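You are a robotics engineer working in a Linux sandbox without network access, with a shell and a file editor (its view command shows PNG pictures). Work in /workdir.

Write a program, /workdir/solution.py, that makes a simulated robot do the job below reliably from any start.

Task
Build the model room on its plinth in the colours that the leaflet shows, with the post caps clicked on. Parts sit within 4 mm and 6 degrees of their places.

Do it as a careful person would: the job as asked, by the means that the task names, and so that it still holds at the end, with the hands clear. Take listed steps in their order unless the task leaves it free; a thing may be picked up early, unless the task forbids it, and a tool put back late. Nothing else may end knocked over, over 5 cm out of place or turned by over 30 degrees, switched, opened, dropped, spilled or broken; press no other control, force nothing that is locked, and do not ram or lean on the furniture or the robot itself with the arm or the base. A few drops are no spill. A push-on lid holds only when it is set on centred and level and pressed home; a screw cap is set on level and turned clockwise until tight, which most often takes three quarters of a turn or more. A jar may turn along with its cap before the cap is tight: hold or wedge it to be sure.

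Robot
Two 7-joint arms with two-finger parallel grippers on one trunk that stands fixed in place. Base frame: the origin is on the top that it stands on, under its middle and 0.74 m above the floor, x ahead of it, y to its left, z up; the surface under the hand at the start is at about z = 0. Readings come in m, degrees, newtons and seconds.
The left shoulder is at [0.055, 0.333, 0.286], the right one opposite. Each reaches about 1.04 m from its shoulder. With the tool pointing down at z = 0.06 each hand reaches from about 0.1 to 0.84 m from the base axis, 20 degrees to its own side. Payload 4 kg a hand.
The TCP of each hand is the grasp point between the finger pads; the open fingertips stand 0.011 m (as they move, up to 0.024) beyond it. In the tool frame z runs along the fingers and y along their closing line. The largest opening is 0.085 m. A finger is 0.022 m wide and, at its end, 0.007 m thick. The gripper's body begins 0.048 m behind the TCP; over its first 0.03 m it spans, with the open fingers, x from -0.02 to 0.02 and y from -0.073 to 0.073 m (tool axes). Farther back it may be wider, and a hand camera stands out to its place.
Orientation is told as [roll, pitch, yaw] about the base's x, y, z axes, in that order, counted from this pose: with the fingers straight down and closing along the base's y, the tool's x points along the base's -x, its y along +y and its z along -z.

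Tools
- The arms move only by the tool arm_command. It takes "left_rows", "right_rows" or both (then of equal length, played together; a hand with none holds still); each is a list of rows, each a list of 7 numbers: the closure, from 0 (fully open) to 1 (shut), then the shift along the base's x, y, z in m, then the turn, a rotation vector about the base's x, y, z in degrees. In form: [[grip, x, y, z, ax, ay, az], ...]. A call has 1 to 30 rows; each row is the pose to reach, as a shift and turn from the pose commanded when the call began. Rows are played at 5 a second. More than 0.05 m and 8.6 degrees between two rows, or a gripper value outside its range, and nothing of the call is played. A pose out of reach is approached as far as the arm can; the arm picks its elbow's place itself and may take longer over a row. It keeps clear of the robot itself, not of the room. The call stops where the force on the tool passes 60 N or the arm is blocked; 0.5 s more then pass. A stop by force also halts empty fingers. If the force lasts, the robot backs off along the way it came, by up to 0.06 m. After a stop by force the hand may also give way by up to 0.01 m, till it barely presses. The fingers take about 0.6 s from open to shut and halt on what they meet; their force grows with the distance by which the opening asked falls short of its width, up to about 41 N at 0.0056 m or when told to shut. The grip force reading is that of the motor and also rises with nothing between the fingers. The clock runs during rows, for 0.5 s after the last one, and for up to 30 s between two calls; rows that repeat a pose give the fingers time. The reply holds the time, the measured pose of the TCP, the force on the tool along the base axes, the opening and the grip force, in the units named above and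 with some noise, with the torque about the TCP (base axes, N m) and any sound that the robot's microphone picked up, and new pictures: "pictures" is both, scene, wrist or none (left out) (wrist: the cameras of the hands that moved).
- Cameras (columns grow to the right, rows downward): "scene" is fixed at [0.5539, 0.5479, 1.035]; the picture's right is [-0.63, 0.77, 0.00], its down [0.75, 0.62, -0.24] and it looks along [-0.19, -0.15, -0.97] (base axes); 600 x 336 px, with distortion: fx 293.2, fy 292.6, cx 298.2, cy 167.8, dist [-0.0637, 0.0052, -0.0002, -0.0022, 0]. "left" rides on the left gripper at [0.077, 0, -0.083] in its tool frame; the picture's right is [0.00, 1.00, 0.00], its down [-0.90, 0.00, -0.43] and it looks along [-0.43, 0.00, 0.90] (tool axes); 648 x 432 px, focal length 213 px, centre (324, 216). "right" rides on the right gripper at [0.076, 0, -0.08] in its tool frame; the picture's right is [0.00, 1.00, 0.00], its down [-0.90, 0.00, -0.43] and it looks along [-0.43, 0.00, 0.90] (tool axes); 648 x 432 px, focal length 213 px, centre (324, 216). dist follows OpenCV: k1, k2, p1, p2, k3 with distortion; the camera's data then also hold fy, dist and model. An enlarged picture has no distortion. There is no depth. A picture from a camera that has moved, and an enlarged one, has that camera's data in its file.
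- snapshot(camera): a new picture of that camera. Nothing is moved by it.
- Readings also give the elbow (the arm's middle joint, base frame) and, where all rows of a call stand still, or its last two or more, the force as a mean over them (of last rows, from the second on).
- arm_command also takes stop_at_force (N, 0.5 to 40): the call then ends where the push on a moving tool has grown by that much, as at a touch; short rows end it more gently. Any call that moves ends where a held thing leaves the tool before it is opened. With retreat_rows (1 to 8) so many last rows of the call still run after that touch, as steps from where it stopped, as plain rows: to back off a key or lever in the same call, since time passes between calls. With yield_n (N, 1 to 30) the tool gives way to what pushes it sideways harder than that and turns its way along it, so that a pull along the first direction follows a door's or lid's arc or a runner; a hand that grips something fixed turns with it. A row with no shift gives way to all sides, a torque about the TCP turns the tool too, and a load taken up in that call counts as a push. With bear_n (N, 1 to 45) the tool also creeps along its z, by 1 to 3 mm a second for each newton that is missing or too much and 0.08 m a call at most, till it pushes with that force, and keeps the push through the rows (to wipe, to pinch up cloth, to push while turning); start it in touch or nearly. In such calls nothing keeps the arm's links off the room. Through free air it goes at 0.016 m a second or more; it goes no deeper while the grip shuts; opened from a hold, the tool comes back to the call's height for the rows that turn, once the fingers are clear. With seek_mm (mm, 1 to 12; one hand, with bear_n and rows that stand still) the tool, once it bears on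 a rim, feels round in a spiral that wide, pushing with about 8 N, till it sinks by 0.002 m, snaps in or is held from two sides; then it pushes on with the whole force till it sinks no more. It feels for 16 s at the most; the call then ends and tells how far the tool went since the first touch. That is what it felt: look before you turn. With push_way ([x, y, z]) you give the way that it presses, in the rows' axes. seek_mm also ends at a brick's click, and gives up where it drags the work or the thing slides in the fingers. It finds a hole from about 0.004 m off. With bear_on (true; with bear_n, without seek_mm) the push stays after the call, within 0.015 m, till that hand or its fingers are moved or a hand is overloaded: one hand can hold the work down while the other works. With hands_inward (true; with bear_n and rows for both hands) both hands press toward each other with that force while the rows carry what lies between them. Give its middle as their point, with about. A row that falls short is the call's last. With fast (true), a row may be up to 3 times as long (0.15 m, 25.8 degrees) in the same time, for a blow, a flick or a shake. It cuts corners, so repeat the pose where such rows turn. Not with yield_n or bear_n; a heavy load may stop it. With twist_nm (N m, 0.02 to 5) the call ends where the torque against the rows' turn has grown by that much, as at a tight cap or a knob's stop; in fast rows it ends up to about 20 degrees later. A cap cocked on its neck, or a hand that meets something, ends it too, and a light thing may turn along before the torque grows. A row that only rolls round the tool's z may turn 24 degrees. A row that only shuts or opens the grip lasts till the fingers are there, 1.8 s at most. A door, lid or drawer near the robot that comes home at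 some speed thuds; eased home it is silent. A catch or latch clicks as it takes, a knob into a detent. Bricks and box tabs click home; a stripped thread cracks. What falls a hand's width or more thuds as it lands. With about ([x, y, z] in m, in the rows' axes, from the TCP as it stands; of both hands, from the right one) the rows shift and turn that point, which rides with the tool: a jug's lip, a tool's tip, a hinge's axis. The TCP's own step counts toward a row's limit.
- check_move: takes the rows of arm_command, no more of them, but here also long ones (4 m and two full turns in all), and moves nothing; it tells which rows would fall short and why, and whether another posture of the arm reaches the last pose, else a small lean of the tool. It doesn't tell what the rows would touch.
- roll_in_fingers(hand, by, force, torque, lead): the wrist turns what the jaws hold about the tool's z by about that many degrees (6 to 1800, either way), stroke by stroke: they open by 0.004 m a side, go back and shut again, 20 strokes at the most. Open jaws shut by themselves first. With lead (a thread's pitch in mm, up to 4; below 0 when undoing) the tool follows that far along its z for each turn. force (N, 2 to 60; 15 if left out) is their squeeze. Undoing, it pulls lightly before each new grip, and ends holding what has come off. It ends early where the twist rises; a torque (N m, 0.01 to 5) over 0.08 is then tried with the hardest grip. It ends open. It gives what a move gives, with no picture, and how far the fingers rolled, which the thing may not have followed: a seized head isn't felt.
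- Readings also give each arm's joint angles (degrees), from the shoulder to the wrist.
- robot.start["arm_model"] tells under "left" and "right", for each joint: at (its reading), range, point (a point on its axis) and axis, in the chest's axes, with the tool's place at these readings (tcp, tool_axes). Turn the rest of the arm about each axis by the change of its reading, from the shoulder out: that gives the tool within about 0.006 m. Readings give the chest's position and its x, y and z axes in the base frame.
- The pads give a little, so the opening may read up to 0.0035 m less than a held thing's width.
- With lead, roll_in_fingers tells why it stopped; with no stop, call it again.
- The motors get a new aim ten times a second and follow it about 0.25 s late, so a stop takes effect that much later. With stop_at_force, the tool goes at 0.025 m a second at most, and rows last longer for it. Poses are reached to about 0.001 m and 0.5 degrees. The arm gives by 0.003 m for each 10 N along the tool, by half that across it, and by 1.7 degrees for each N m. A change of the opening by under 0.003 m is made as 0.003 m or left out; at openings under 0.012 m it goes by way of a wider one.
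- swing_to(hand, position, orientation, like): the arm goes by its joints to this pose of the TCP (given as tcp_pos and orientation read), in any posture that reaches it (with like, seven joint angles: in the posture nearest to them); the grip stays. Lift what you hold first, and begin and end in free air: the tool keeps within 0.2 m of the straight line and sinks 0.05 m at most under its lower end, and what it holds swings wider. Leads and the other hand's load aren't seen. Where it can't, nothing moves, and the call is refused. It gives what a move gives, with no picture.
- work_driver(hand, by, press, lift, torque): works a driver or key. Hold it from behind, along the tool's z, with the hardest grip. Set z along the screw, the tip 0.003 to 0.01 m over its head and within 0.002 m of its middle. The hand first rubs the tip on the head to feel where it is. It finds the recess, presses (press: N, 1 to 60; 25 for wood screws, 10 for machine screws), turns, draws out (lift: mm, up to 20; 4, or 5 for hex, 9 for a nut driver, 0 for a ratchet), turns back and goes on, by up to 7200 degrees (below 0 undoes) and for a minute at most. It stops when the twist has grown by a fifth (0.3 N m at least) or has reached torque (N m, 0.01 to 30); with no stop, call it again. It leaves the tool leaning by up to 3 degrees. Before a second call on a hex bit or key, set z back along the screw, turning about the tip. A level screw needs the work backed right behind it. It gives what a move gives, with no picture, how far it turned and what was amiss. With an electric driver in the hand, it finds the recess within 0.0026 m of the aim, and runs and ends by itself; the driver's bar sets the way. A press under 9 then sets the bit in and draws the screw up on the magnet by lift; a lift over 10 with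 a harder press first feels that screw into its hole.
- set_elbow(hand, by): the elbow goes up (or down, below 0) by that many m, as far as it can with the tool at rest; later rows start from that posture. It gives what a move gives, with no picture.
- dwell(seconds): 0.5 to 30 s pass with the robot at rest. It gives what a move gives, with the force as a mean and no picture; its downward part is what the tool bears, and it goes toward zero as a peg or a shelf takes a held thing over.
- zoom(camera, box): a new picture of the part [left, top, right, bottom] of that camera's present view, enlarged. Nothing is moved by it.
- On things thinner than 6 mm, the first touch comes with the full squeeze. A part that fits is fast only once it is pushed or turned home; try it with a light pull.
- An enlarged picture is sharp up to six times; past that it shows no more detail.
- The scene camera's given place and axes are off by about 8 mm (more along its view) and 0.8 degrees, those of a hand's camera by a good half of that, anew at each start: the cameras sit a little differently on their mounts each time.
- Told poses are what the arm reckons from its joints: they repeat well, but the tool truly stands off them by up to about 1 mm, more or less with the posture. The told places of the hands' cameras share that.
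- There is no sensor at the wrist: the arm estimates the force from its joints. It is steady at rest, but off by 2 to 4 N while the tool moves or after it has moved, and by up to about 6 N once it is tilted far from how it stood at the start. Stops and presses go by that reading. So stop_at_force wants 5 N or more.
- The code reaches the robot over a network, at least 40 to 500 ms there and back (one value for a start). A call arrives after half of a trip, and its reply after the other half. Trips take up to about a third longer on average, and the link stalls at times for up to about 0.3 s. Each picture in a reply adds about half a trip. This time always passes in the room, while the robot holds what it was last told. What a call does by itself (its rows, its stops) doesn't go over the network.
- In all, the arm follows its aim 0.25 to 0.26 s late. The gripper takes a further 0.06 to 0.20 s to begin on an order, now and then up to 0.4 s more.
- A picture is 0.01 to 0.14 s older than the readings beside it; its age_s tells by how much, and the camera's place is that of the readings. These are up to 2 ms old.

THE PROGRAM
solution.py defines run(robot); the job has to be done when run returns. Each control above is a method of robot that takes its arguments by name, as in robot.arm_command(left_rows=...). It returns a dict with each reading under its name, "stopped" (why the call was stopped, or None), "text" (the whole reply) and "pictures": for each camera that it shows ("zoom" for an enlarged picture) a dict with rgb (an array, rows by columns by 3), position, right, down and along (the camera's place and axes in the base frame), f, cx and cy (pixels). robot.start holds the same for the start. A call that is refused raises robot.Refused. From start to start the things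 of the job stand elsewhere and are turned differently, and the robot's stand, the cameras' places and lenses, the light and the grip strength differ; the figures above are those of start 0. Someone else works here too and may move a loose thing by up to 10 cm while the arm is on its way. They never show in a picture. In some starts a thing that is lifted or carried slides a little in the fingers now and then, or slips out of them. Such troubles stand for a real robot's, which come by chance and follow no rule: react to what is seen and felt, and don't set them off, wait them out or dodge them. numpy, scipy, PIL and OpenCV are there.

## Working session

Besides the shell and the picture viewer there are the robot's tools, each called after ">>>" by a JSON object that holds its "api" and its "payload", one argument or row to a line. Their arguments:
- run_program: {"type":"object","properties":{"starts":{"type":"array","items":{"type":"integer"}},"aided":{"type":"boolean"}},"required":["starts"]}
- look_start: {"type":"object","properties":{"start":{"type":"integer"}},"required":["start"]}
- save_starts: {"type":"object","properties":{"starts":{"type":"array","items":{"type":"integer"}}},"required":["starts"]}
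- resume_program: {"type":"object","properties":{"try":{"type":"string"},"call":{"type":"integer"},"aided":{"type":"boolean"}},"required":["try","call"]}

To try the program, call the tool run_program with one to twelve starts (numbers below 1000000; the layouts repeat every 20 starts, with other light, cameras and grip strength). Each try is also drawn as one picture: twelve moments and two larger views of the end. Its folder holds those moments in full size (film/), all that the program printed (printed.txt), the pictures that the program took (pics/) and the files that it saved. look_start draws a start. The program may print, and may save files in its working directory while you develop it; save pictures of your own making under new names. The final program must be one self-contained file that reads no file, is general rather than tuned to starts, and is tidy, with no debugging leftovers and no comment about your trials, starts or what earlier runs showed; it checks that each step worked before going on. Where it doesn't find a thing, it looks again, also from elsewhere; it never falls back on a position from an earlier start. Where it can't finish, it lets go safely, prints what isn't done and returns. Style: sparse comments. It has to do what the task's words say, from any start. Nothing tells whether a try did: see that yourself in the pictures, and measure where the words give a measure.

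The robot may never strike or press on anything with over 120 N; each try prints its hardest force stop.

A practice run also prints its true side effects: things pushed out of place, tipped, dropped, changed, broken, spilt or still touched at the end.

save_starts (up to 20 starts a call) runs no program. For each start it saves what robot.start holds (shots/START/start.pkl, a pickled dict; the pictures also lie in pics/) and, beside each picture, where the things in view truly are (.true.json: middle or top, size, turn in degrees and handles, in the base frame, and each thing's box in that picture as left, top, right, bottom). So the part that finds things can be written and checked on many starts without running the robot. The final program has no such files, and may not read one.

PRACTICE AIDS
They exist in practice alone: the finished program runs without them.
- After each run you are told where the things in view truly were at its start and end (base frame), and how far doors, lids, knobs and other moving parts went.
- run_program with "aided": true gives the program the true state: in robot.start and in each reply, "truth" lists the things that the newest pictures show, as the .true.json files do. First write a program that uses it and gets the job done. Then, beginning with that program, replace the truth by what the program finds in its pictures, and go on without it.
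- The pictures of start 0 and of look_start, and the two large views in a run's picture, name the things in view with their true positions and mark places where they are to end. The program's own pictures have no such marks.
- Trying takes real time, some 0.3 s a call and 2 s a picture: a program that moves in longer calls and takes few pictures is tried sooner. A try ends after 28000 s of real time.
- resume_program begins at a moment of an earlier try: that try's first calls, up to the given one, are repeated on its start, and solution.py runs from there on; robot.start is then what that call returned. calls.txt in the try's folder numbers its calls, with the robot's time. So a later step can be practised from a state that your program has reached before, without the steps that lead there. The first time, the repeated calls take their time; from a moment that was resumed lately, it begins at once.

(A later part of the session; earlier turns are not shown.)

```bash
cd /workdir; head -c 29000 dev/src/p7*
```

```text
# ---------------------------------------------------------------- building

ASIDES = [frame(np.array([x, y, 0]) * MM) for x, y in ((0, 0), (0, 0), (0, 0.6), (0, -0.6), (0.8, 0), (-0.8, 0))]


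def posts_of(target):
    """The names of the posts that a part at this place of the plinth goes between or onto."""
    return [name for name, shape, T in STEPS if shape is POST and np.linalg.norm((T - target)[:2, 3]) < 0.08]


def entry_height(shape, target):
    """How far over its seat a part first meets what it goes into."""
    if shape is POST:
        return TENON
    return POST_TOP + (shape is CAP) * PEG.size[2] + shape.size[2] / 2 - target[2, 3]


Thing = collections.namedtuple('Thing', 'shape pose')


class Builder(Bench):
    def __init__(self, robot):
        super().__init__(robot)
        self.shunned, self.grasped, self.lost, self.lent, self.released = [], None, None, None, None
        self.tops = {name: np.r_[T[:2, 3], POST_TOP] for name, shape, T in STEPS if shape is POST}

    def seat(self, shape, target):
        """Where a part ends and where it enters, with the posts standing as they were seen."""
        seat = self.plinth @ target
        entry = shifted(seat, entry_height(shape, target) * Z)
        if shape is not POST:
            tops = [apply(self.plinth, self.tops[name]) for name in posts_of(target)]
            entry[:2, 3] = np.mean(tops, 0)[:2]
            if shape is CAP:
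                seat[:2, 3] = entry[:2, 3]
            else:
                entry[:3, :3] = turn(Z, (heading(tops[1] - tops[0]) - heading(seat[:3, 0]) + 90) % 180 - 90) @ seat[:3, :3]
        return seat, entry

    def best_setting(self, shape, target, tool, width):
        """Cost, flip and height of release for putting a part in its place with the tool at this pose on it."""
        seat = self.seat(shape, target)[0]
        room, best = self.room().around(seat[:3, 3]), (np.inf, None, 0)
        for flip in shape.flips[::2 if shape is CAP else 1]:
            T = seat @ flip @ tool
            if T[2, 2] < -0.6 and abs(T[2, 1]) < 0.2:
                for early in (0, 0.008, 0.016, 0.024, 0.034) if shape.size[0] > 0.1 else (0,):
                    if early / 0.02 < best[0]:
                        cost = room.strain(self.arm, shifted(T, early * Z), width + 8 * MM, rises=(0, 0.015, 0.04, 0.07))
                        best = min(best, (cost + early / 0.02, flip, early), key=lambda option: option[0])
        return best

    def locate(self, shape):
        """A loose part of this shape, freshly seen from close by; one that got lost on the way comes first."""
        for again in range(4):
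            tried = []
            known = [fit for fit in self.loose + self.leads
                     if fit.shape is shape or (fit.shape.colour == shape.colour and fit.quality < 0.7)]
            known.sort(key=lambda fit: np.interp(apart(fit.pose, self.plinth[:3, 3]), (0.1, 0.14, 0.38, 0.6), (-1, 0, 0, 0.8)) - fit.quality)
            for place in [self.lost] * (self.lost is not None) + [fit.pose[:3, 3] for fit in known]:
                if len(tried) < 4 and all(np.linalg.norm((place - p)[:2]) > 0.06 for p in tried):
                    tried.append(place)
                    self.inspect(place, LOOKOUT + 0.07 * (again % 2))
                    self.lost = None
                    near = [thing for thing in self.loose
                            if thing.shape is shape and thing.quality > 0.65 and apart(thing.pose, place) < 0.08]
                    if near:
                        return max(near, key=lambda thing: thing.quality - 3 * apart(thing.pose, place))
            if not any(thing.shape is shape and thing.quality > 0.65 for thing in self.loose) or again:
                self.sweep()
        raise Trouble(f'no {shape.colour} {shape.kind} was found')

    def drag(self, T, shift, force):
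        """Presses with the shut fingers at this pose and slides what lies under them."""
        arm = self.arm
        arm.opening = 0.0
        self.travel(shifted(T, 0.018 * Z))
        if arm.touch(shifted(T, -0.008 * Z)):
            arm.move(arm.aim, shifted(arm.aim, shift), step=0.005, bear_n=force, push_way=[0, 0, -1])
        arm.move(shifted(arm.aim, 0.04 * Z), step=0.01)

    def pull_plinth(self):
        """Slides the plinth outward where it stands too near the arm to be worked on."""
        clutter = self.clutter()
        for _ in range(4):
            shift, room = choose_shift(self.arm, self.plinth, clutter, self.loose), self.room()
            if np.linalg.norm(shift) < 0.016:
                return
            spots = [self.plinth[:3, 3] + DECK * Z + ahead * unit(shift) for ahead in (0.075, 0.06, 0.04)]
            cost, T = cheapest((cost + 0.3 * i, T) for i, spot in enumerate(spots) for cost, T in [choose_touch(self.arm, room, spot)])
            if cost == np.inf:
                raise Trouble('the plinth is out of reach')
            self.drag(T, shift, 20)
            self.plinth = shifted(self.plinth, shift)
            self.find_plinth()

    def pick(self, thing, pose, grip, opening, spread=None):
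        """Closes the fingers on a part, after a last look at it."""
        arm, shape = self.arm, thing.shape
        T = pose @ grip.tool
        way = approach(T)
        overlap = (apply(pose, shape.skin) @ way).max() - (apply(T, arm.skin(opening)[0]) @ way).min()
        rise = overlap + 0.012
        arm.opening = opening
        self.travel(shifted(T, rise * way))
        view = self.look(outline(shape, pose, 0.012))
        if spread is None:
            upright = np.abs(pose[2, :3]) > 0.7
            spread = leeway(np.where(upright, 0.5, 4), np.where(upright & (shape is not CAP), 3, 0.3))
        fit = Fit(shape, pose, [view], spread, self.screens(thing) + PLINTH.boxes.at(self.plinth), (6, 4) + FINE)
        if fit.count > 15 and (fit.quality < 0.4 or gap(fit.pose, pose)[0] > 2 * spread[:3].max()):
            raise Trouble(f'the {shape.kind} is not where it was')
        T = fit.pose @ grip.tool
        arm.reach(shifted(T, rise * way))
        self.shunned.append(T)
        if not arm.feel(T, 7) and gap(arm.pose, T)[0] > np.clip(overlap - 4 * MM, 2 * MM, 8 * MM):
            arm.move(shifted(arm.aim, rise * way))
            raise Trouble(f'the fingers met something beside the {shape.kind}')
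        if abs(arm.grip() - grip.width + 1 * MM) > 3 * MM:
            arm.open(opening)
            arm.move(shifted(arm.aim, rise * way))
            raise Trouble(f'the fingers did not close on the {shape.kind}')
        self.shunned.pop()
        self.grasped = inv(arm.pose) @ fit.pose
        self.held = shape, self.grasped

    def meeting(self, roll=0):
        """The helper's pose when a part changes hands: level, and pointing at the working arm's side."""
        side = np.sign(self.arm.shoulder[1])
        return frame((self.arm.shoulder[0] + 0.32, 0.1 * side, 0.28), turn(Y, roll) @ axes(-side * X, side * Y))

    def best_handover(self, shape, tool, width):
        """Cost, helper's pose and helper's grip for passing on a part that is held with the tool at this pose on it."""
        options, width_there = [], shape.size[1] + 0.03
        for roll in range(-135, 136, 45):
            H = self.meeting(roll)
            hand = Room((finger_boxes(width_there) + palm_boxes(width_there) + self.helper.rigid).at(H))
            for grip in helper_grips(shape) if self.helper.ease(H) > 5 else ():
                T = H @ inv(grip) @ tool
                if T[2, 2] < -0.6:
                    options.append((hand.strain(self.arm, T, width + 0.016), H, grip))
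        return cheapest(options)

    def hand_over(self):
        """Passes the part to the helper, which turns it upright."""
        arm, helper, shape = self.arm, self.helper, self.held[0]
        cost, H, grip = (*self.best_handover(shape, inv(self.held[1]), arm.width), None)[:3]
        if cost == np.inf:
            raise Trouble(f'the {shape.kind} cannot be passed on')
        self.travel(H @ inv(grip) @ inv(self.held[1]))
        helper.opening = shape.size[1] + 0.03
        self.travel(H @ frame(-0.1 * Z), helper)
        self.measure_hold([self.look(outline(shape, arm.pose @ self.held[1], 0.014))])
        H = arm.pose @ self.held[1] @ grip
        helper.reach(H @ frame(-0.04 * Z))
        helper.feel(H, 7)
        if abs(helper.grip() - shape.size[1] + 1 * MM) > 3 * MM:
            helper.open(WIDE_OPEN / 2 + 0.01)
            raise Trouble(f'the other hand did not get the {shape.kind}')
        self.lent, self.held = (shape, inv(helper.pose) @ arm.pose @ self.held[1]), None
        arm.open(arm.width + 0.014)
        arm.reach(shifted(arm.aim, 0.08 * approach(arm.aim)), step=0.02)

    def take_back(self, target):
        helper, (shape, hold) = self.helper, self.lent
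        helper.reach(self.meeting())
        self.other_hand = helper.front() + helper.rigid.at(helper.pose)
        thing = Thing(shape, helper.pose @ hold)
        plan = self.plan_grip(thing, lambda grip: self.best_setting(shape, target, grip.tool, grip.width)[0])
        if not plan:
            raise Trouble(f'the {shape.kind} cannot be taken back')
        self.pick(thing, *plan[1:], leeway((4, 2, 6), (1, 4, 2)) if shape is not POST else leeway((4, 2, 6), (1, 4, 1)))
        helper.open(helper.width + 0.02)

    def withdraw_helper(self):
        helper = self.helper
        self.lent, self.other_hand = None, Boxes()
        if helper.aim[2, 2] > -0.5:
            helper.open(helper.width + 0.02)
            helper.move(helper.aim @ frame(-0.09 * Z), step=0.02)
        self.park(helper)

    def best_rest(self, tool, width):
        """Cost and tool pose for setting a cap down on the plinth's floor: nearly upright, or else squarely on its side."""
        room, options = self.room().around(self.plinth[:3, 3]), []
        cap, fingers = apply(inv(tool), CAP.skin), self.arm.skin(width)[0]
        for yaw, pitch, spot in itertools.product(range(0, 360, 30), range(-66, 67, 4), (0.015, 0.04)):
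            R = tool_down(yaw, pitch)
            tilt = angle(R @ tool[2, :3], Z)
            if tilt < 32 or 85 < tilt < 91:
                place = apply(self.plinth, np.array([spot, -spot, DECK])) - R @ inv(tool)[:3, 3] * (1, 1, 0)
                height = max(0.5 * MM - (cap @ R[2]).min(), 2 * MM - (fingers @ R[2]).min())
                options.append(((tilt / 20) ** 2 if tilt < 32 else 9, frame(place + height * Z, R)))
        best = np.inf, None
        for cost, T in sorted(options, key=lambda option: option[0]):
            if cost < best[0]:
                best = cheapest([best, (cost + room.strain(self.arm, T, width + 8 * MM), T)])
        return best

    def set_down(self):
        arm = self.arm
        cost, T = self.best_rest(inv(self.held[1]), arm.width)
        if cost == np.inf:
            raise Trouble('the cap cannot be set down')
        self.travel(shifted(T, 0.02 * Z))
        arm.feel(T, 7)
        self.lost = (arm.pose @ self.held[1])[:3, 3]
        self.let_go()

    def measure_hold(self, views, height=None):
        """Finds how the part sits in the fingers now; it may have slid or swivelled. A touch tells its height."""
        shape, tool = self.held[0], self.arm.pose
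        pose, closing = tool @ self.grasped, np.abs(self.grasped[1, :3]) > 0.7
        if height is not None:
            pose[2, 3] = height
        upright, pads = np.abs(pose[2, :3]) > 0.7, self.arm.tip() - 0.011 * tool[:3, 2]
        slack = 0.7 if shape.kind in GROOVED else 1.5
        spread = leeway(np.where(closing, 1, np.where(upright, 2 * slack if height is None else 0.3, slack)), np.where(closing, 4, 0.4))
        fits = []
        for slides, swivels, enough in (((0, 4, 8, 13), (0, -5, 5, -12, 12), 0.65),
                                        ((0, 8, 16), (0, -10, 10, -22, 22, -32, 32, -44, 44), 0.42)):
            for slid, swivel in itertools.product(slides if height is None else (0,), swivels):
                start = turned(shifted(pose, -slid * MM * Z), turn(tool[:3, 1], swivel), pads)
                fits.append(Fit(shape, start, views, spread, self.structure() + self.other_hand, (4,) + FINE,
                                pivot=apply(inv(start), pads)))
            fit = max(fits, key=lambda fit: fit.match - np.dot(gap(fit.pose, pose), (6, 0.004)))
            if fit.match > (0.8 if shape.kind in PANELS else enough):
                self.held = shape, inv(tool) @ fit.pose
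                return fit
        raise Askew(f'the {shape.kind} has shifted too far in the fingers')

    def measure_pegs(self, names, views, held=Boxes()):
        """Finds the tops of the posts, which may lean in their sockets."""
        for name in names:
            guess = self.plinth @ frame(self.tops[name])
            fit = Fit(PEG, guess, views, leeway((2, 2, 0.1), 0.01), self.screens(name) + held, (4,) + FINE)
            if fit.score > 0.55 and fit.count > 20:
                self.tops[name] = apply(inv(self.plinth), fit.pose[:3, 3])

    def measure_all(self, target, detail, height=None):
        """Looks at the held part and its place together; False if the plinth is not where it was."""
        shape, hold = self.held
        whole = np.vstack([outline(shape, self.arm.pose @ hold, 0.014), outline(PLINTH, self.plinth, 0)])
        views = [self.look(whole), self.look(detail)]
        self.measure_hold(views, height)
        held = shape.boxes.at(self.arm.pose @ self.held[1]).grown(0.5 * MM)
        if not self.track_plinth(views, held=held):
            return False
        if shape is not POST:
            self.measure_pegs(posts_of(target), views, held)
        return True

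    def tool_poses(self, target, flip):
        """The tool with the held part at its seat and at its entry."""
        return [T @ flip @ inv(self.held[1]) for T in self.seat(self.held[0], target)]

    def hover(self, target, flip):
        """Where the held part waits to go in: a panel or rail over the floor, against which its ends show well."""
        entry, shape = self.tool_poses(target, flip)[1], self.held[0]
        if shape.kind not in GROOVED:
            return shifted(entry, (0.028 if shape is CAP else 0.02) * Z)
        inward = self.plinth[:3, :3] @ unit(target[:3, 3] * (-1, -1, 0))
        options = [shifted(entry, 0.028 * Z + aside * inward) for aside in (0.045, 0.03, 0)]
        return max(options, key=lambda T: self.arm.ease(T) > 2)

    def line_up(self, target, flip):
        """Holds the part ready to go in, going by pictures that show both it and its entry."""
        arm, shape = self.arm, self.held[0]
        for _ in range(6):
            self.travel(self.hover(target, flip))
            seen = np.vstack([outline(shape, T, 0.014) for T in (arm.pose @ self.held[1], self.seat(shape, target)[1])])
            if shape.kind in GROOVED:
                ahead = (seen - arm.pose[:3, 3]) @ unit(arm.pose[:3, 0] * (1, 1, 0))
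                seen = seen[ahead > np.median(ahead)]
            if not self.measure_all(target, seen):
                self.find_plinth()
                continue
            distance, degrees = gap(self.hover(target, flip), arm.pose)
            if distance < 8 * MM and degrees < 2.5:
                return
        raise Trouble(f'the {shape.kind} could not be lined up')

    def plant(self, target, flip):
        """Stands the post beside its socket, where it can be measured best, and feels it in from there."""
        arm = self.arm
        entry = self.tool_poses(target, flip)[1]
        beside = shifted(entry, -4 * MM * unit(entry[:3, 0] * (1, 1, 0)))
        arm.reach(shifted(beside, 0.014 * Z))
        if not arm.touch(shifted(beside, -0.03 * Z)):
            return False
        rim = (self.seat(POST, target)[1] @ flip @ inv(self.grasped))[2, 3]
        if arm.pose[2, 3] > rim - 5 * MM:
            rim, foot = arm.pose[2, 3], self.plinth @ shifted(target, (DECK + 0.01 - target[2, 3]) * Z)
            if not self.measure_all(target, outline(CAP, foot, 0.012), target[2, 3] + TENON):
                return False
            entry = self.tool_poses(target, flip)[1]
            arm.move(shifted(arm.aim, 0.009 * Z), shifted(entry, 0.006 * Z), shifted(entry, 0.002 * Z), step=0.004)
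        arm.seek()
        return rim - arm.pose[2, 3] > 0.009

    def slide_in(self, target, flip, early):
        """Lowers a panel or rail down the grooves; False if it catches."""
        seat, entry = self.tool_poses(target, flip)
        total = entry[2, 3] - seat[2, 3]
        depths = np.r_[-0.016, -0.011, 0.005, 0.011, 0.017, np.arange(0.032, total - early - 0.01, 0.02)]
        depths = np.r_[depths, total - (early or np.arange(0.006, -0.012, -0.004))]
        poses = [blend(entry, seat, np.clip(depth / total, 0, 1)) for depth in depths]
        poses = [shifted(T, (entry[2, 3] - depth - T[2, 3]) * Z) for T, depth in zip(poses, depths)]
        self.arm.reach(poses[0])
        self.arm.sink(poses[1:])
        return self.arm.pose[2, 3] - seat[2, 3] < early + 0.014

    def set_on(self, target, flip):
        """Lowers a cap onto its peg; False if it stands on top of the peg or meets nothing."""
        seat, entry = self.tool_poses(target, flip)
        self.arm.reach(shifted(entry, 0.016 * Z))
        heights = np.r_[0.019, np.arange(0.008, -0.012, -0.003)]
        return not self.arm.sink([shifted(seat, height * Z) for height in heights]) and self.arm.pose[2, 3] < seat[2, 3] + 5 * MM

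    def let_go(self):
        arm = self.arm
        arm.open(arm.width + 9 * MM)
        self.held = None
        arm.move(shifted(arm.aim, 0.045 * approach(arm.aim)), step=0.015)

    def put(self, target):
        """Lowers the held part into its place and lets go; tells whether it was let go before it was home."""
        arm, shape = self.arm, self.held[0]
        for aside in ASIDES:
            cost, flip, early = self.best_setting(shape, target, inv(self.held[1]), arm.width)
            if cost == np.inf:
                raise Trouble(f'the hand has no room to put the {shape.kind} in')
            self.line_up(target, flip)
            flip = flip @ aside
            if self.plant(target, flip) if shape is POST else (
                    self.set_on(target, flip) if shape is CAP else self.slide_in(target, flip, early)):
                self.let_go()
                return early > 0
            arm.move(shifted(arm.aim, (self.tool_poses(target, flip)[1][2, 3] + 0.02 - arm.aim[2, 3]) * Z), step=0.008)
        raise Askew(f'the {shape.kind} would not go in')

    def survey(self):
        """Views of the model from three sides."""
        region = np.vstack([outline(PLINTH, shifted(self.plinth, z * Z), 0) for z in (0, 0.16)])
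        views = self.circle(self.plinth[:3, 3], region)
        if not self.track_plinth(views):
            self.find_plinth()
            views = self.circle(self.plinth[:3, 3], None)
        return views

    def find_in_place(self, name, shape, target, views):
        """The part's pose on the plinth, if it is at its place or straight over it."""
        seat, screens = self.plinth @ target, self.screens(name) + PLINTH.boxes.at(self.plinth)
        if shape is CAP:
            heights = (0, 0.005)
        else:
            heights = (0, 0.008) if shape is POST else np.arange(0, 0.05, 0.008)
        fits = [Fit(shape, shifted(seat, h * Z), views, leeway((2, 2, 4), 3), screens, (5,) + FINE) for h in heights]
        fit = max(fits, key=lambda fit: fit.quality - 3 * gap(fit.pose, seat)[0])
        pose = inv(self.plinth) @ fit.pose
        off, tilt = np.linalg.norm((pose - target)[:2, 3]), angle(pose[:3, 2], Z)
        if fit.quality > 0.55 and off < (6 if shape is CAP else 3) * MM and tilt < 12:
            return pose
        if shape is POST:
            peg = Fit(PEG, self.plinth @ frame(self.tops[name]), views, leeway((2, 2, 1), 0.01), screens, (4,) + FINE)
            if peg.score > 0.7 and peg.count > 30 and abs(peg.pose[2, 3] - POST_TOP) < 2 * MM:
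                return target
        return None

    def press_home(self, shape, target, pose):
        """Pushes a part down with the shut fingers; tells how much too high it is then."""
        arm = self.arm
        home, top = (apply(self.plinth @ T, shape.size / 2 * Z) for T in (target, pose))
        cost, T = choose_touch(arm, self.room().around(home), home)
        if cost == np.inf:
            raise Trouble(f'the hand has no room to press the {shape.kind} home')
        T = shifted(T, (top - home) * (1, 1, 0))
        arm.opening = 0.0
        self.travel(shifted(T, (top[2] - home[2] + 0.014) * Z))
        if not arm.touch(shifted(T, -0.007 * Z)):
            raise Trouble(f'the fingers did not meet the {shape.kind}')
        if shape is CAP and arm.tip()[2] - home[2] > 5 * MM:
            return arm.tip()[2] - home[2]
        return arm.press(50 if shape is CAP else 12, home) - home[2]

    def plan_grip(self, thing, afterwards):
        return choose_grip(self.arm, self.room(thing).around(thing.pose[:3, 3]), thing.shape, thing.pose, afterwards, self.shunned)

    def take_up(self, shape, target):
        """Lifts a loose part: so that it can go straight to its place, or else so that it can be turned."""
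        def straight(grip):
            return self.best_setting(shape, target, grip.tool, grip.width)[0]

        def turning(grip):
            return (self.best_rest(grip.tool, grip.width) if shape is CAP else self.best_handover(shape, grip.tool, grip.width))[0]

        thing = self.locate(shape)
        plan = self.plan_grip(thing, straight) or self.plan_grip(thing, turning)
        if not plan:
            raise Trouble(f'the hand has no room to take the {shape.kind}')
        self.pick(thing, *plan[1:])
        self.loose.remove(thing)
        self.arm.move(shifted(self.arm.aim, 0.028 * Z), step=0.01)

    def fetch(self, shape, target):
        """Ends with a part in the hand, held so that it can be put in its place."""
        for _ in range(4):
            if self.helper.holding:
                self.take_back(target)
                self.withdraw_helper()
            if not self.held:
                self.take_up(shape, target)
            if self.best_setting(shape, target, inv(self.held[1]), self.arm.width)[0] < np.inf:
                return
            self.set_down() if shape is CAP else self.hand_over()
        raise Trouble(f'the {shape.kind} could not be turned')

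    def settle(self, name, shape, target, early):
        """Checks a part that was let go, and pushes it home where it needs that."""
        views = self.survey()
        pose = self.find_in_place(name, shape, target, views)
        if pose is None:
            self.released = None
            raise Trouble(f'the {shape.kind} is not in its place')
        if shape is CAP or (shape is not POST and (early or pose[2, 3] - target[2, 3] > 1.5 * MM)):
            proud = self.press_home(shape, target, pose)
            if shape is CAP and proud < 2.5 * MM and not self.link.clicks:
                self.press_home(shape, target, target)
            if proud > 2.5 * MM and not (shape is CAP and self.link.clicks):
                self.released = None
                raise Trouble(f'the {shape.kind} does not go home')
        self.built[name] = shape, target
        if shape is not CAP:
            self.measure_pegs([post for post in self.tops if post in self.built], views)

    def do(self, name, shape, target):
        if self.released is None:
            self.fetch(shape, target)
            self.link.clicks = 0
            self.released = self.put(target)
            self.lost = apply(self.plinth, target[:3, 3])
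        self.settle(name, shape, target, self.released)
        self.released = self.lost = None

    def put_aside(self, arm):
        """Lays what the hand holds on a bare patch of table."""
        spots = level_grid(self.plinth[:3, 3], 0.46, 0.02, 0).reshape(-1, 3)
        spots = np.array([p for p in spots if 0.27 < self.arm.radius(p) < 0.62 and 0.27 < arm.radius(p) < 0.7
                          and min(other.radius(p) for other in (self.arm, self.helper) if other is not arm) > 0.42])
        space = np.minimum(cKDTree(self.clutter()).query(spots)[0], PLINTH.boxes.at(self.plinth).distance(spots))
        spot = spots[np.argmax(np.minimum(space, 0.13) - 0.05 * np.linalg.norm(spots - arm.aim[:3, 3], axis=1))]
        T = frame(spot + 0.03 * Z, tool_down(arm.azimuth(spot) + 180))
        self.travel(shifted(T, 0.29 * Z), arm)
        arm.reach(shifted(T, 0.14 * Z))
        arm.touch(T)
        arm.open(WIDE_OPEN)
        self.held, self.lent, self.lost, self.other_hand = None, None, spot, Boxes()
        arm.reach(shifted(T, 0.2 * Z))

    def recover(self, afresh):
        """After a trouble: notes where a dropped part may be and lifts the hands clear; afresh, it empties them too."""
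        arm, helper = self.arm, self.helper
        if self.held and not arm.holding:
            self.lost, self.held = arm.pose[:3, 3], None
        if self.lent and not helper.holding and not self.held:
            self.lost = helper.pose[:3, 3]
        if self.held or not helper.holding:
            self.withdraw_helper()
        if not self.held:
            arm.open(arm.width + 9 * MM)
        arm.move(shifted(arm.aim, np.clip(LOOKOUT - arm.aim[2, 3], 0.03 * (arm.aim[2, 3] < 0.36), 1) * Z), step=0.02)
        if afresh and helper.holding:
            self.park(arm)
            self.put_aside(helper)
            self.park(helper)
        elif afresh and self.held:
            self.put_aside(arm)
        if afresh and any(apart(thing.pose, self.plinth[:3, 3]) < 0.14 for thing in self.loose):
            self.inspect(self.plinth[:3, 3])

    def persist(self, name, step, attempts):
        """Tries a step until it works; False if it never does."""
        trouble = None
        for attempt in range(attempts):
            try:
                if trouble:
                    self.recover(isinstance(trouble, Askew) or attempt % 3 == 0)
                step()
                return True
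            except Trouble as fresh:
                trouble = fresh
                print(f'{name}: {trouble}')
        return False

    def check(self):
        """Looks the model over, rights caps that lean, and forgets what is not in its place."""
        for last in (False, False, True):
            views = self.survey()
            poses = {name: self.find_in_place(name, shape, target, views) if shape.kind in ('wall', 'cap') else target
                     for name, (shape, target) in self.built.items()}
            leaning = [name for name, pose in poses.items()
                       if pose is not None and self.built[name][0] is CAP and gap(pose, self.built[name][1])[0] > 3 * MM]
            if last or not leaning:
                self.built = {name: part for name, part in self.built.items() if poses[name] is not None}
                return
            for name in leaning:
                self.press_home(*self.built[name], poses[name])

    def leave(self):
        if self.held or self.helper.holding:
            self.recover(True)
        for arm in (self.helper, self.arm):
            self.park(arm)


def run(robot):
    job = Builder(robot)
    if job.persist('looking round', job.set_up, 3):
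        job.persist('plinth', job.pull_plinth, 2)
        for step in STEPS:
            if not job.persist(step[0], functools.partial(job.do, *step), 9):
                break
        job.persist('last check', job.check, 2)
    job.persist('hands', job.leave, 3)
    missing = [name for name, _, _ in STEPS if name not in job.built]
    print('Not done: ' + ', '.join(missing) if missing else 'The model room is built.')
```

```bash
cd /workdir; tail -c +29001 dev/src/p7*; cat dev/debug.py
```

```text
import time as _time, traceback as _tb, pickle as _pk
_log, _moves = open('log.txt', 'w'), open('moves.txt', 'w')
_S = dict(n=0, truth=[], job=None, depth=0)
_NAMES = {'model plinth': PLINTH, 'grooved post': POST, 'green dado panel': GREEN, 'blue dado panel': BLUE, 'dado rail': RAIL,
          'yellow window wall': YELLOW, 'pink clock wall': PINK, 'post cap': CAP, 'grey window wall': GREY}
def _say(*a):
    print(f"[{_S['n']}]" + ' ' * _S['depth'], *a, file=_log, flush=True)
def _v(p, k=1e3, d=1):
    return '(' + ','.join(f'{x * k:.{d}f}' for x in np.ravel(p)) + ')'
def _true(shape, p):
    ts = [t for t in _S['truth'] if _NAMES.get(t['name']) is shape]
    if not ts: return ''
    off = np.array([0, 0, .005 if shape is POST else -.011 if shape is PLINTH else 0])
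    t = min(ts, key=lambda t: np.linalg.norm(t['centre'] + off - p))
    return f" true{_v(t['centre'] + off, d=0)}y{t['yaw']:.0f}t{t['tilt']}"
def _fit(f):
    return (f"{f.shape.kind[:4]}/{f.shape.colour[:3]} q{f.quality:.2f} s{f.score:.2f} n{f.count} {_v(f.pose[:3, 3])}"
            f"y{heading(f.pose[:3, 0]):.1f}t{angle(f.pose[:3, 2], Z):.1f}" + _true(f.shape, f.pose[:3, 3]))
def _short(t):
    t = str(t or '')
    return 'TOUCH' if 'as much as was asked' in t else t.split('): ')[-1][:70]
_call = Link.call
def _logged_call(self, tool, **k):
    _S['n'] += 1
    r = _call(self, tool, **k)
    if r.get('truth'): _S['truth'] = r['truth']
    if 'left_tcp_pos' in r:
        side = 'right' if 'right_rows' in k or k.get('hand') == 'right' else 'left'
        extra = {a: b for a, b in k.items() if not a.endswith('rows') and a not in ('pictures', 'push_way')}
        line = (tool[:3], side[0], ' '.join(f'{a[:4]}={b}' for a, b in extra.items()), _v(r[side + '_tcp_pos']), 'F', _v(r[side + '_wrist_force'], 1), 'w', r[side + '_grip_width'],
                _short(r['stopped']), r.get('heard') or '')
        print(f"[{_S['n']}]", *line, file=_moves, flush=True)
        if r.get('heard') or (r['stopped'] and _short(r['stopped']) != 'TOUCH'):
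            _say(' >', *line)
    return r
Link.call = _logged_call
def _wrap(cls, name, before=None, after=None):
    old = getattr(cls, name)
    def new(self, *a, **k):
        if before: _say(name, before(self, *a, **k))
        _S['depth'] += 1
        try:
            r = old(self, *a, **k)
        except Trouble as e:
            if not getattr(e, 'told', 0): _say('!!', name, repr(e)); e.told = 1
            raise
        finally:
            _S['depth'] -= 1
        if after: _say(name, '->', after(self, r, *a, **k))
        return r
    setattr(cls, name, new)
_init = View.__init__
def _view_init(self, *a, **k):
    _init(self, *a, **k); self.n = _S['n']
View.__init__ = _view_init
def _draw(tag, views, fits, screens=None):
    for v in views:
        im = v.rgb[..., ::-1].copy()
        for sh, pose in fits:
            _, _, px, _, _, ends = visible_edges(sh, pose, v, screens or Boxes())
            for p, e in zip(px, ends):
                cv2.circle(im, tuple(int(x * 16) for x in p), 14, (0, 0, 255) if e else (255, 128, 0), -1, cv2.LINE_AA, 4)
        cv2.imwrite(f'o{v.n:04d}_{tag}.jpg', im)
_circle = Bench.circle
def _kept_circle(self, *a, **k):
    _S['views'] = _circle(self, *a, **k); return _S['views']
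Bench.circle = _kept_circle
def _after_inspect(self, r, place, *a):
    _draw('insp', _S['views'], [(t.shape, t.pose) for t in self.loose])
    return ''.join('\n       ' + _fit(t) for t in self.loose if np.linalg.norm((t.pose[:3, 3] - place)[:2]) < .09)
def _after_hold(self, fit, views, height=None):
    _draw('hold', views, [(fit.shape, fit.pose), (PLINTH, self.plinth)])
    return _fit(fit) + ' hold' + _v(self.held[1][:3, 3]) + _v(rotvec(self.held[1][:3, :3] @ DOWN), 1)
_look = Bench.look
_meta = []
def _logged_look(self, points=None, arm=None):
    v = _look(self, points, arm); arm = arm or self.arm
    _meta.append(dict(n=_S['n'], side=arm.side, tool=arm.pose, width=arm.width, truth=_S['truth'], error=arm.camera.error.copy(), balance=arm.camera.balance,
                      plinth=self.plinth, built=list(self.built), held=self.held and (PARTS.index(self.held[0]), self.held[1])))
    return v
Bench.look = _logged_look
def _after_find(s, pose, name, shape, target, views):
    _draw('chk', views, [(shape, s.plinth @ (target if pose is None else pose))])
    return ('NONE' if pose is None else 'off' + _v((pose - target)[:3, 3]) + f't{angle(pose[:3, 2], Z):.1f}') + ' seat' + _v((s.plinth @ target)[:3, 3]) + _true(shape, (s.plinth @ target)[:3, 3])
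def _held_true(s):
    return _true(s.held[0], (s.arm.pose @ s.held[1])[:3, 3]) if s.held else ''
_wrap(Bench, 'set_up', None, lambda s, r: f"{s.arm.side} plinth{_v(s.plinth[:3, 3])}y{heading(s.plinth[:3, 0]):.1f}{_true(PLINTH, s.plinth[:3, 3])} cam{_v(twist(s.arm.camera.error)[:3])}{_v(twist(s.arm.camera.error)[3:], 57.3, 2)}")
_wrap(Bench, 'sweep', None, lambda s, r, *a: ' '.join(f"{f.shape.kind[:4]}/{f.shape.colour[:2]}{f.quality:.2f}{_v(f.pose[:2, 3], d=0)}" for f in s.leads))
_wrap(Bench, 'inspect', None, _after_inspect)
_wrap(Bench, 'find_plinth', lambda s: '', lambda s, r: _v(s.plinth[:3, 3]) + _true(PLINTH, s.plinth[:3, 3]))
_wrap(Builder, 'pick', lambda s, t, pose, g, o, *a: f"{_fit(t) if hasattr(t, 'quality') else _v(pose[:3, 3]) + _true(t.shape, pose[:3, 3])} grip{_v(g.tool[:3, 3], d=0)} pitch{angle(g.tool[:3, 2], -Z):.0f} cost{g.cost:.1f} open{o * 1e3:.0f}", lambda s, r, *a: f'w{s.arm.width}')
_wrap(Builder, 'drag', lambda s, T, shift, f: f'{_v(T[:3, 3])} pitch{angle(T[:3, 2], -Z):.0f} by{_v(shift)}')
for _n in ('hand_over', 'take_back', 'set_down'):
    _wrap(Builder, _n, lambda s, *a: '', lambda s, *a: f'w{s.arm.width} {s.helper.width}')
_wrap(Builder, 'put_aside', lambda s, a: a.side, lambda s, r, a: _v(s.lost))
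def _score(s, r):
    ts = _S['truth']; pl = [t for t in ts if t['name'] == 'model plinth']
    if not pl: return ''
    P = frame(np.array(pl[0]['centre']) - (0, 0, .011), turn(Z, pl[0]['yaw'])); out = []
    for name, sh, T in STEPS:
        p = apply(P, T[:3, 3]) - (sh is POST) * .005 * Z
        c = [t for t in ts if _NAMES.get(t['name']) is sh]
        t = min(c, key=lambda t: np.linalg.norm(t['centre'] - p)) if c else None
        out.append(f"{np.linalg.norm(t['centre'] - p) * 1e3:.1f}/{t['tilt']}" if t else '?')
    return f"SCORE t={s.link.now['time']:.0f} " + ' '.join(out)
_wrap(Builder, 'check', lambda s: '===========', _score)
_plan = Builder.plan_grip
def _logged_plan(self, thing, afterwards):
    r = _plan(self, thing, afterwards)
    P = lambda t: (PARTS.index(t.shape), t.pose)
    _pk.dump(dict(thing=P(thing), loose=[P(t) for t in self.loose if t is not thing], trays=self.trays, stands=vars(self.stands), other=vars(self.other_hand), plinth=self.plinth,
                  built=list(self.built), tops=self.tops, shunned=self.shunned, side=self.arm.side), open(f"plan{_S['n']}.pkl", 'wb')) if not r or r[0] > 8 else 0
    return r
Builder.plan_grip = _logged_plan
_wrap(Builder, 'measure_hold', None, _after_hold)
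_wrap(Builder, 'measure_pegs', None, lambda s, r, names, *a: ' '.join(_v(s.tops[n][:2]) for n in names))
for _n in ('plant', 'slide_in', 'set_on'):
    _wrap(Builder, _n, None, lambda s, r, target, flip, *a: f'{r} tcp{_v(s.arm.pose[:3, 3])} seat{_v(s.tool_poses(target, flip)[0][:3, 3])} {a}' + _held_true(s))
_wrap(Builder, 'find_in_place', None, _after_find)
_wrap(Builder, 'press_home', None, lambda s, r, sh, target, pose: f'{r * 1e3:.1f} clicks{s.link.clicks}' + _true(sh, (s.plinth @ target)[:3, 3]))
_wrap(Builder, 'do', lambda s, name, *a: f"=========== {name} t={s.link.now['time']:.0f} cpu={_time.process_time():.0f}")
_run = run
def run(robot):
    _S['truth'] = robot.start.get('truth') or []
    try:
        _run(robot)
    except Exception:
        _say(_tb.format_exc()[-1500:]); print('failed')
    _pk.dump(_meta, open('meta.pkl', 'wb'))
```

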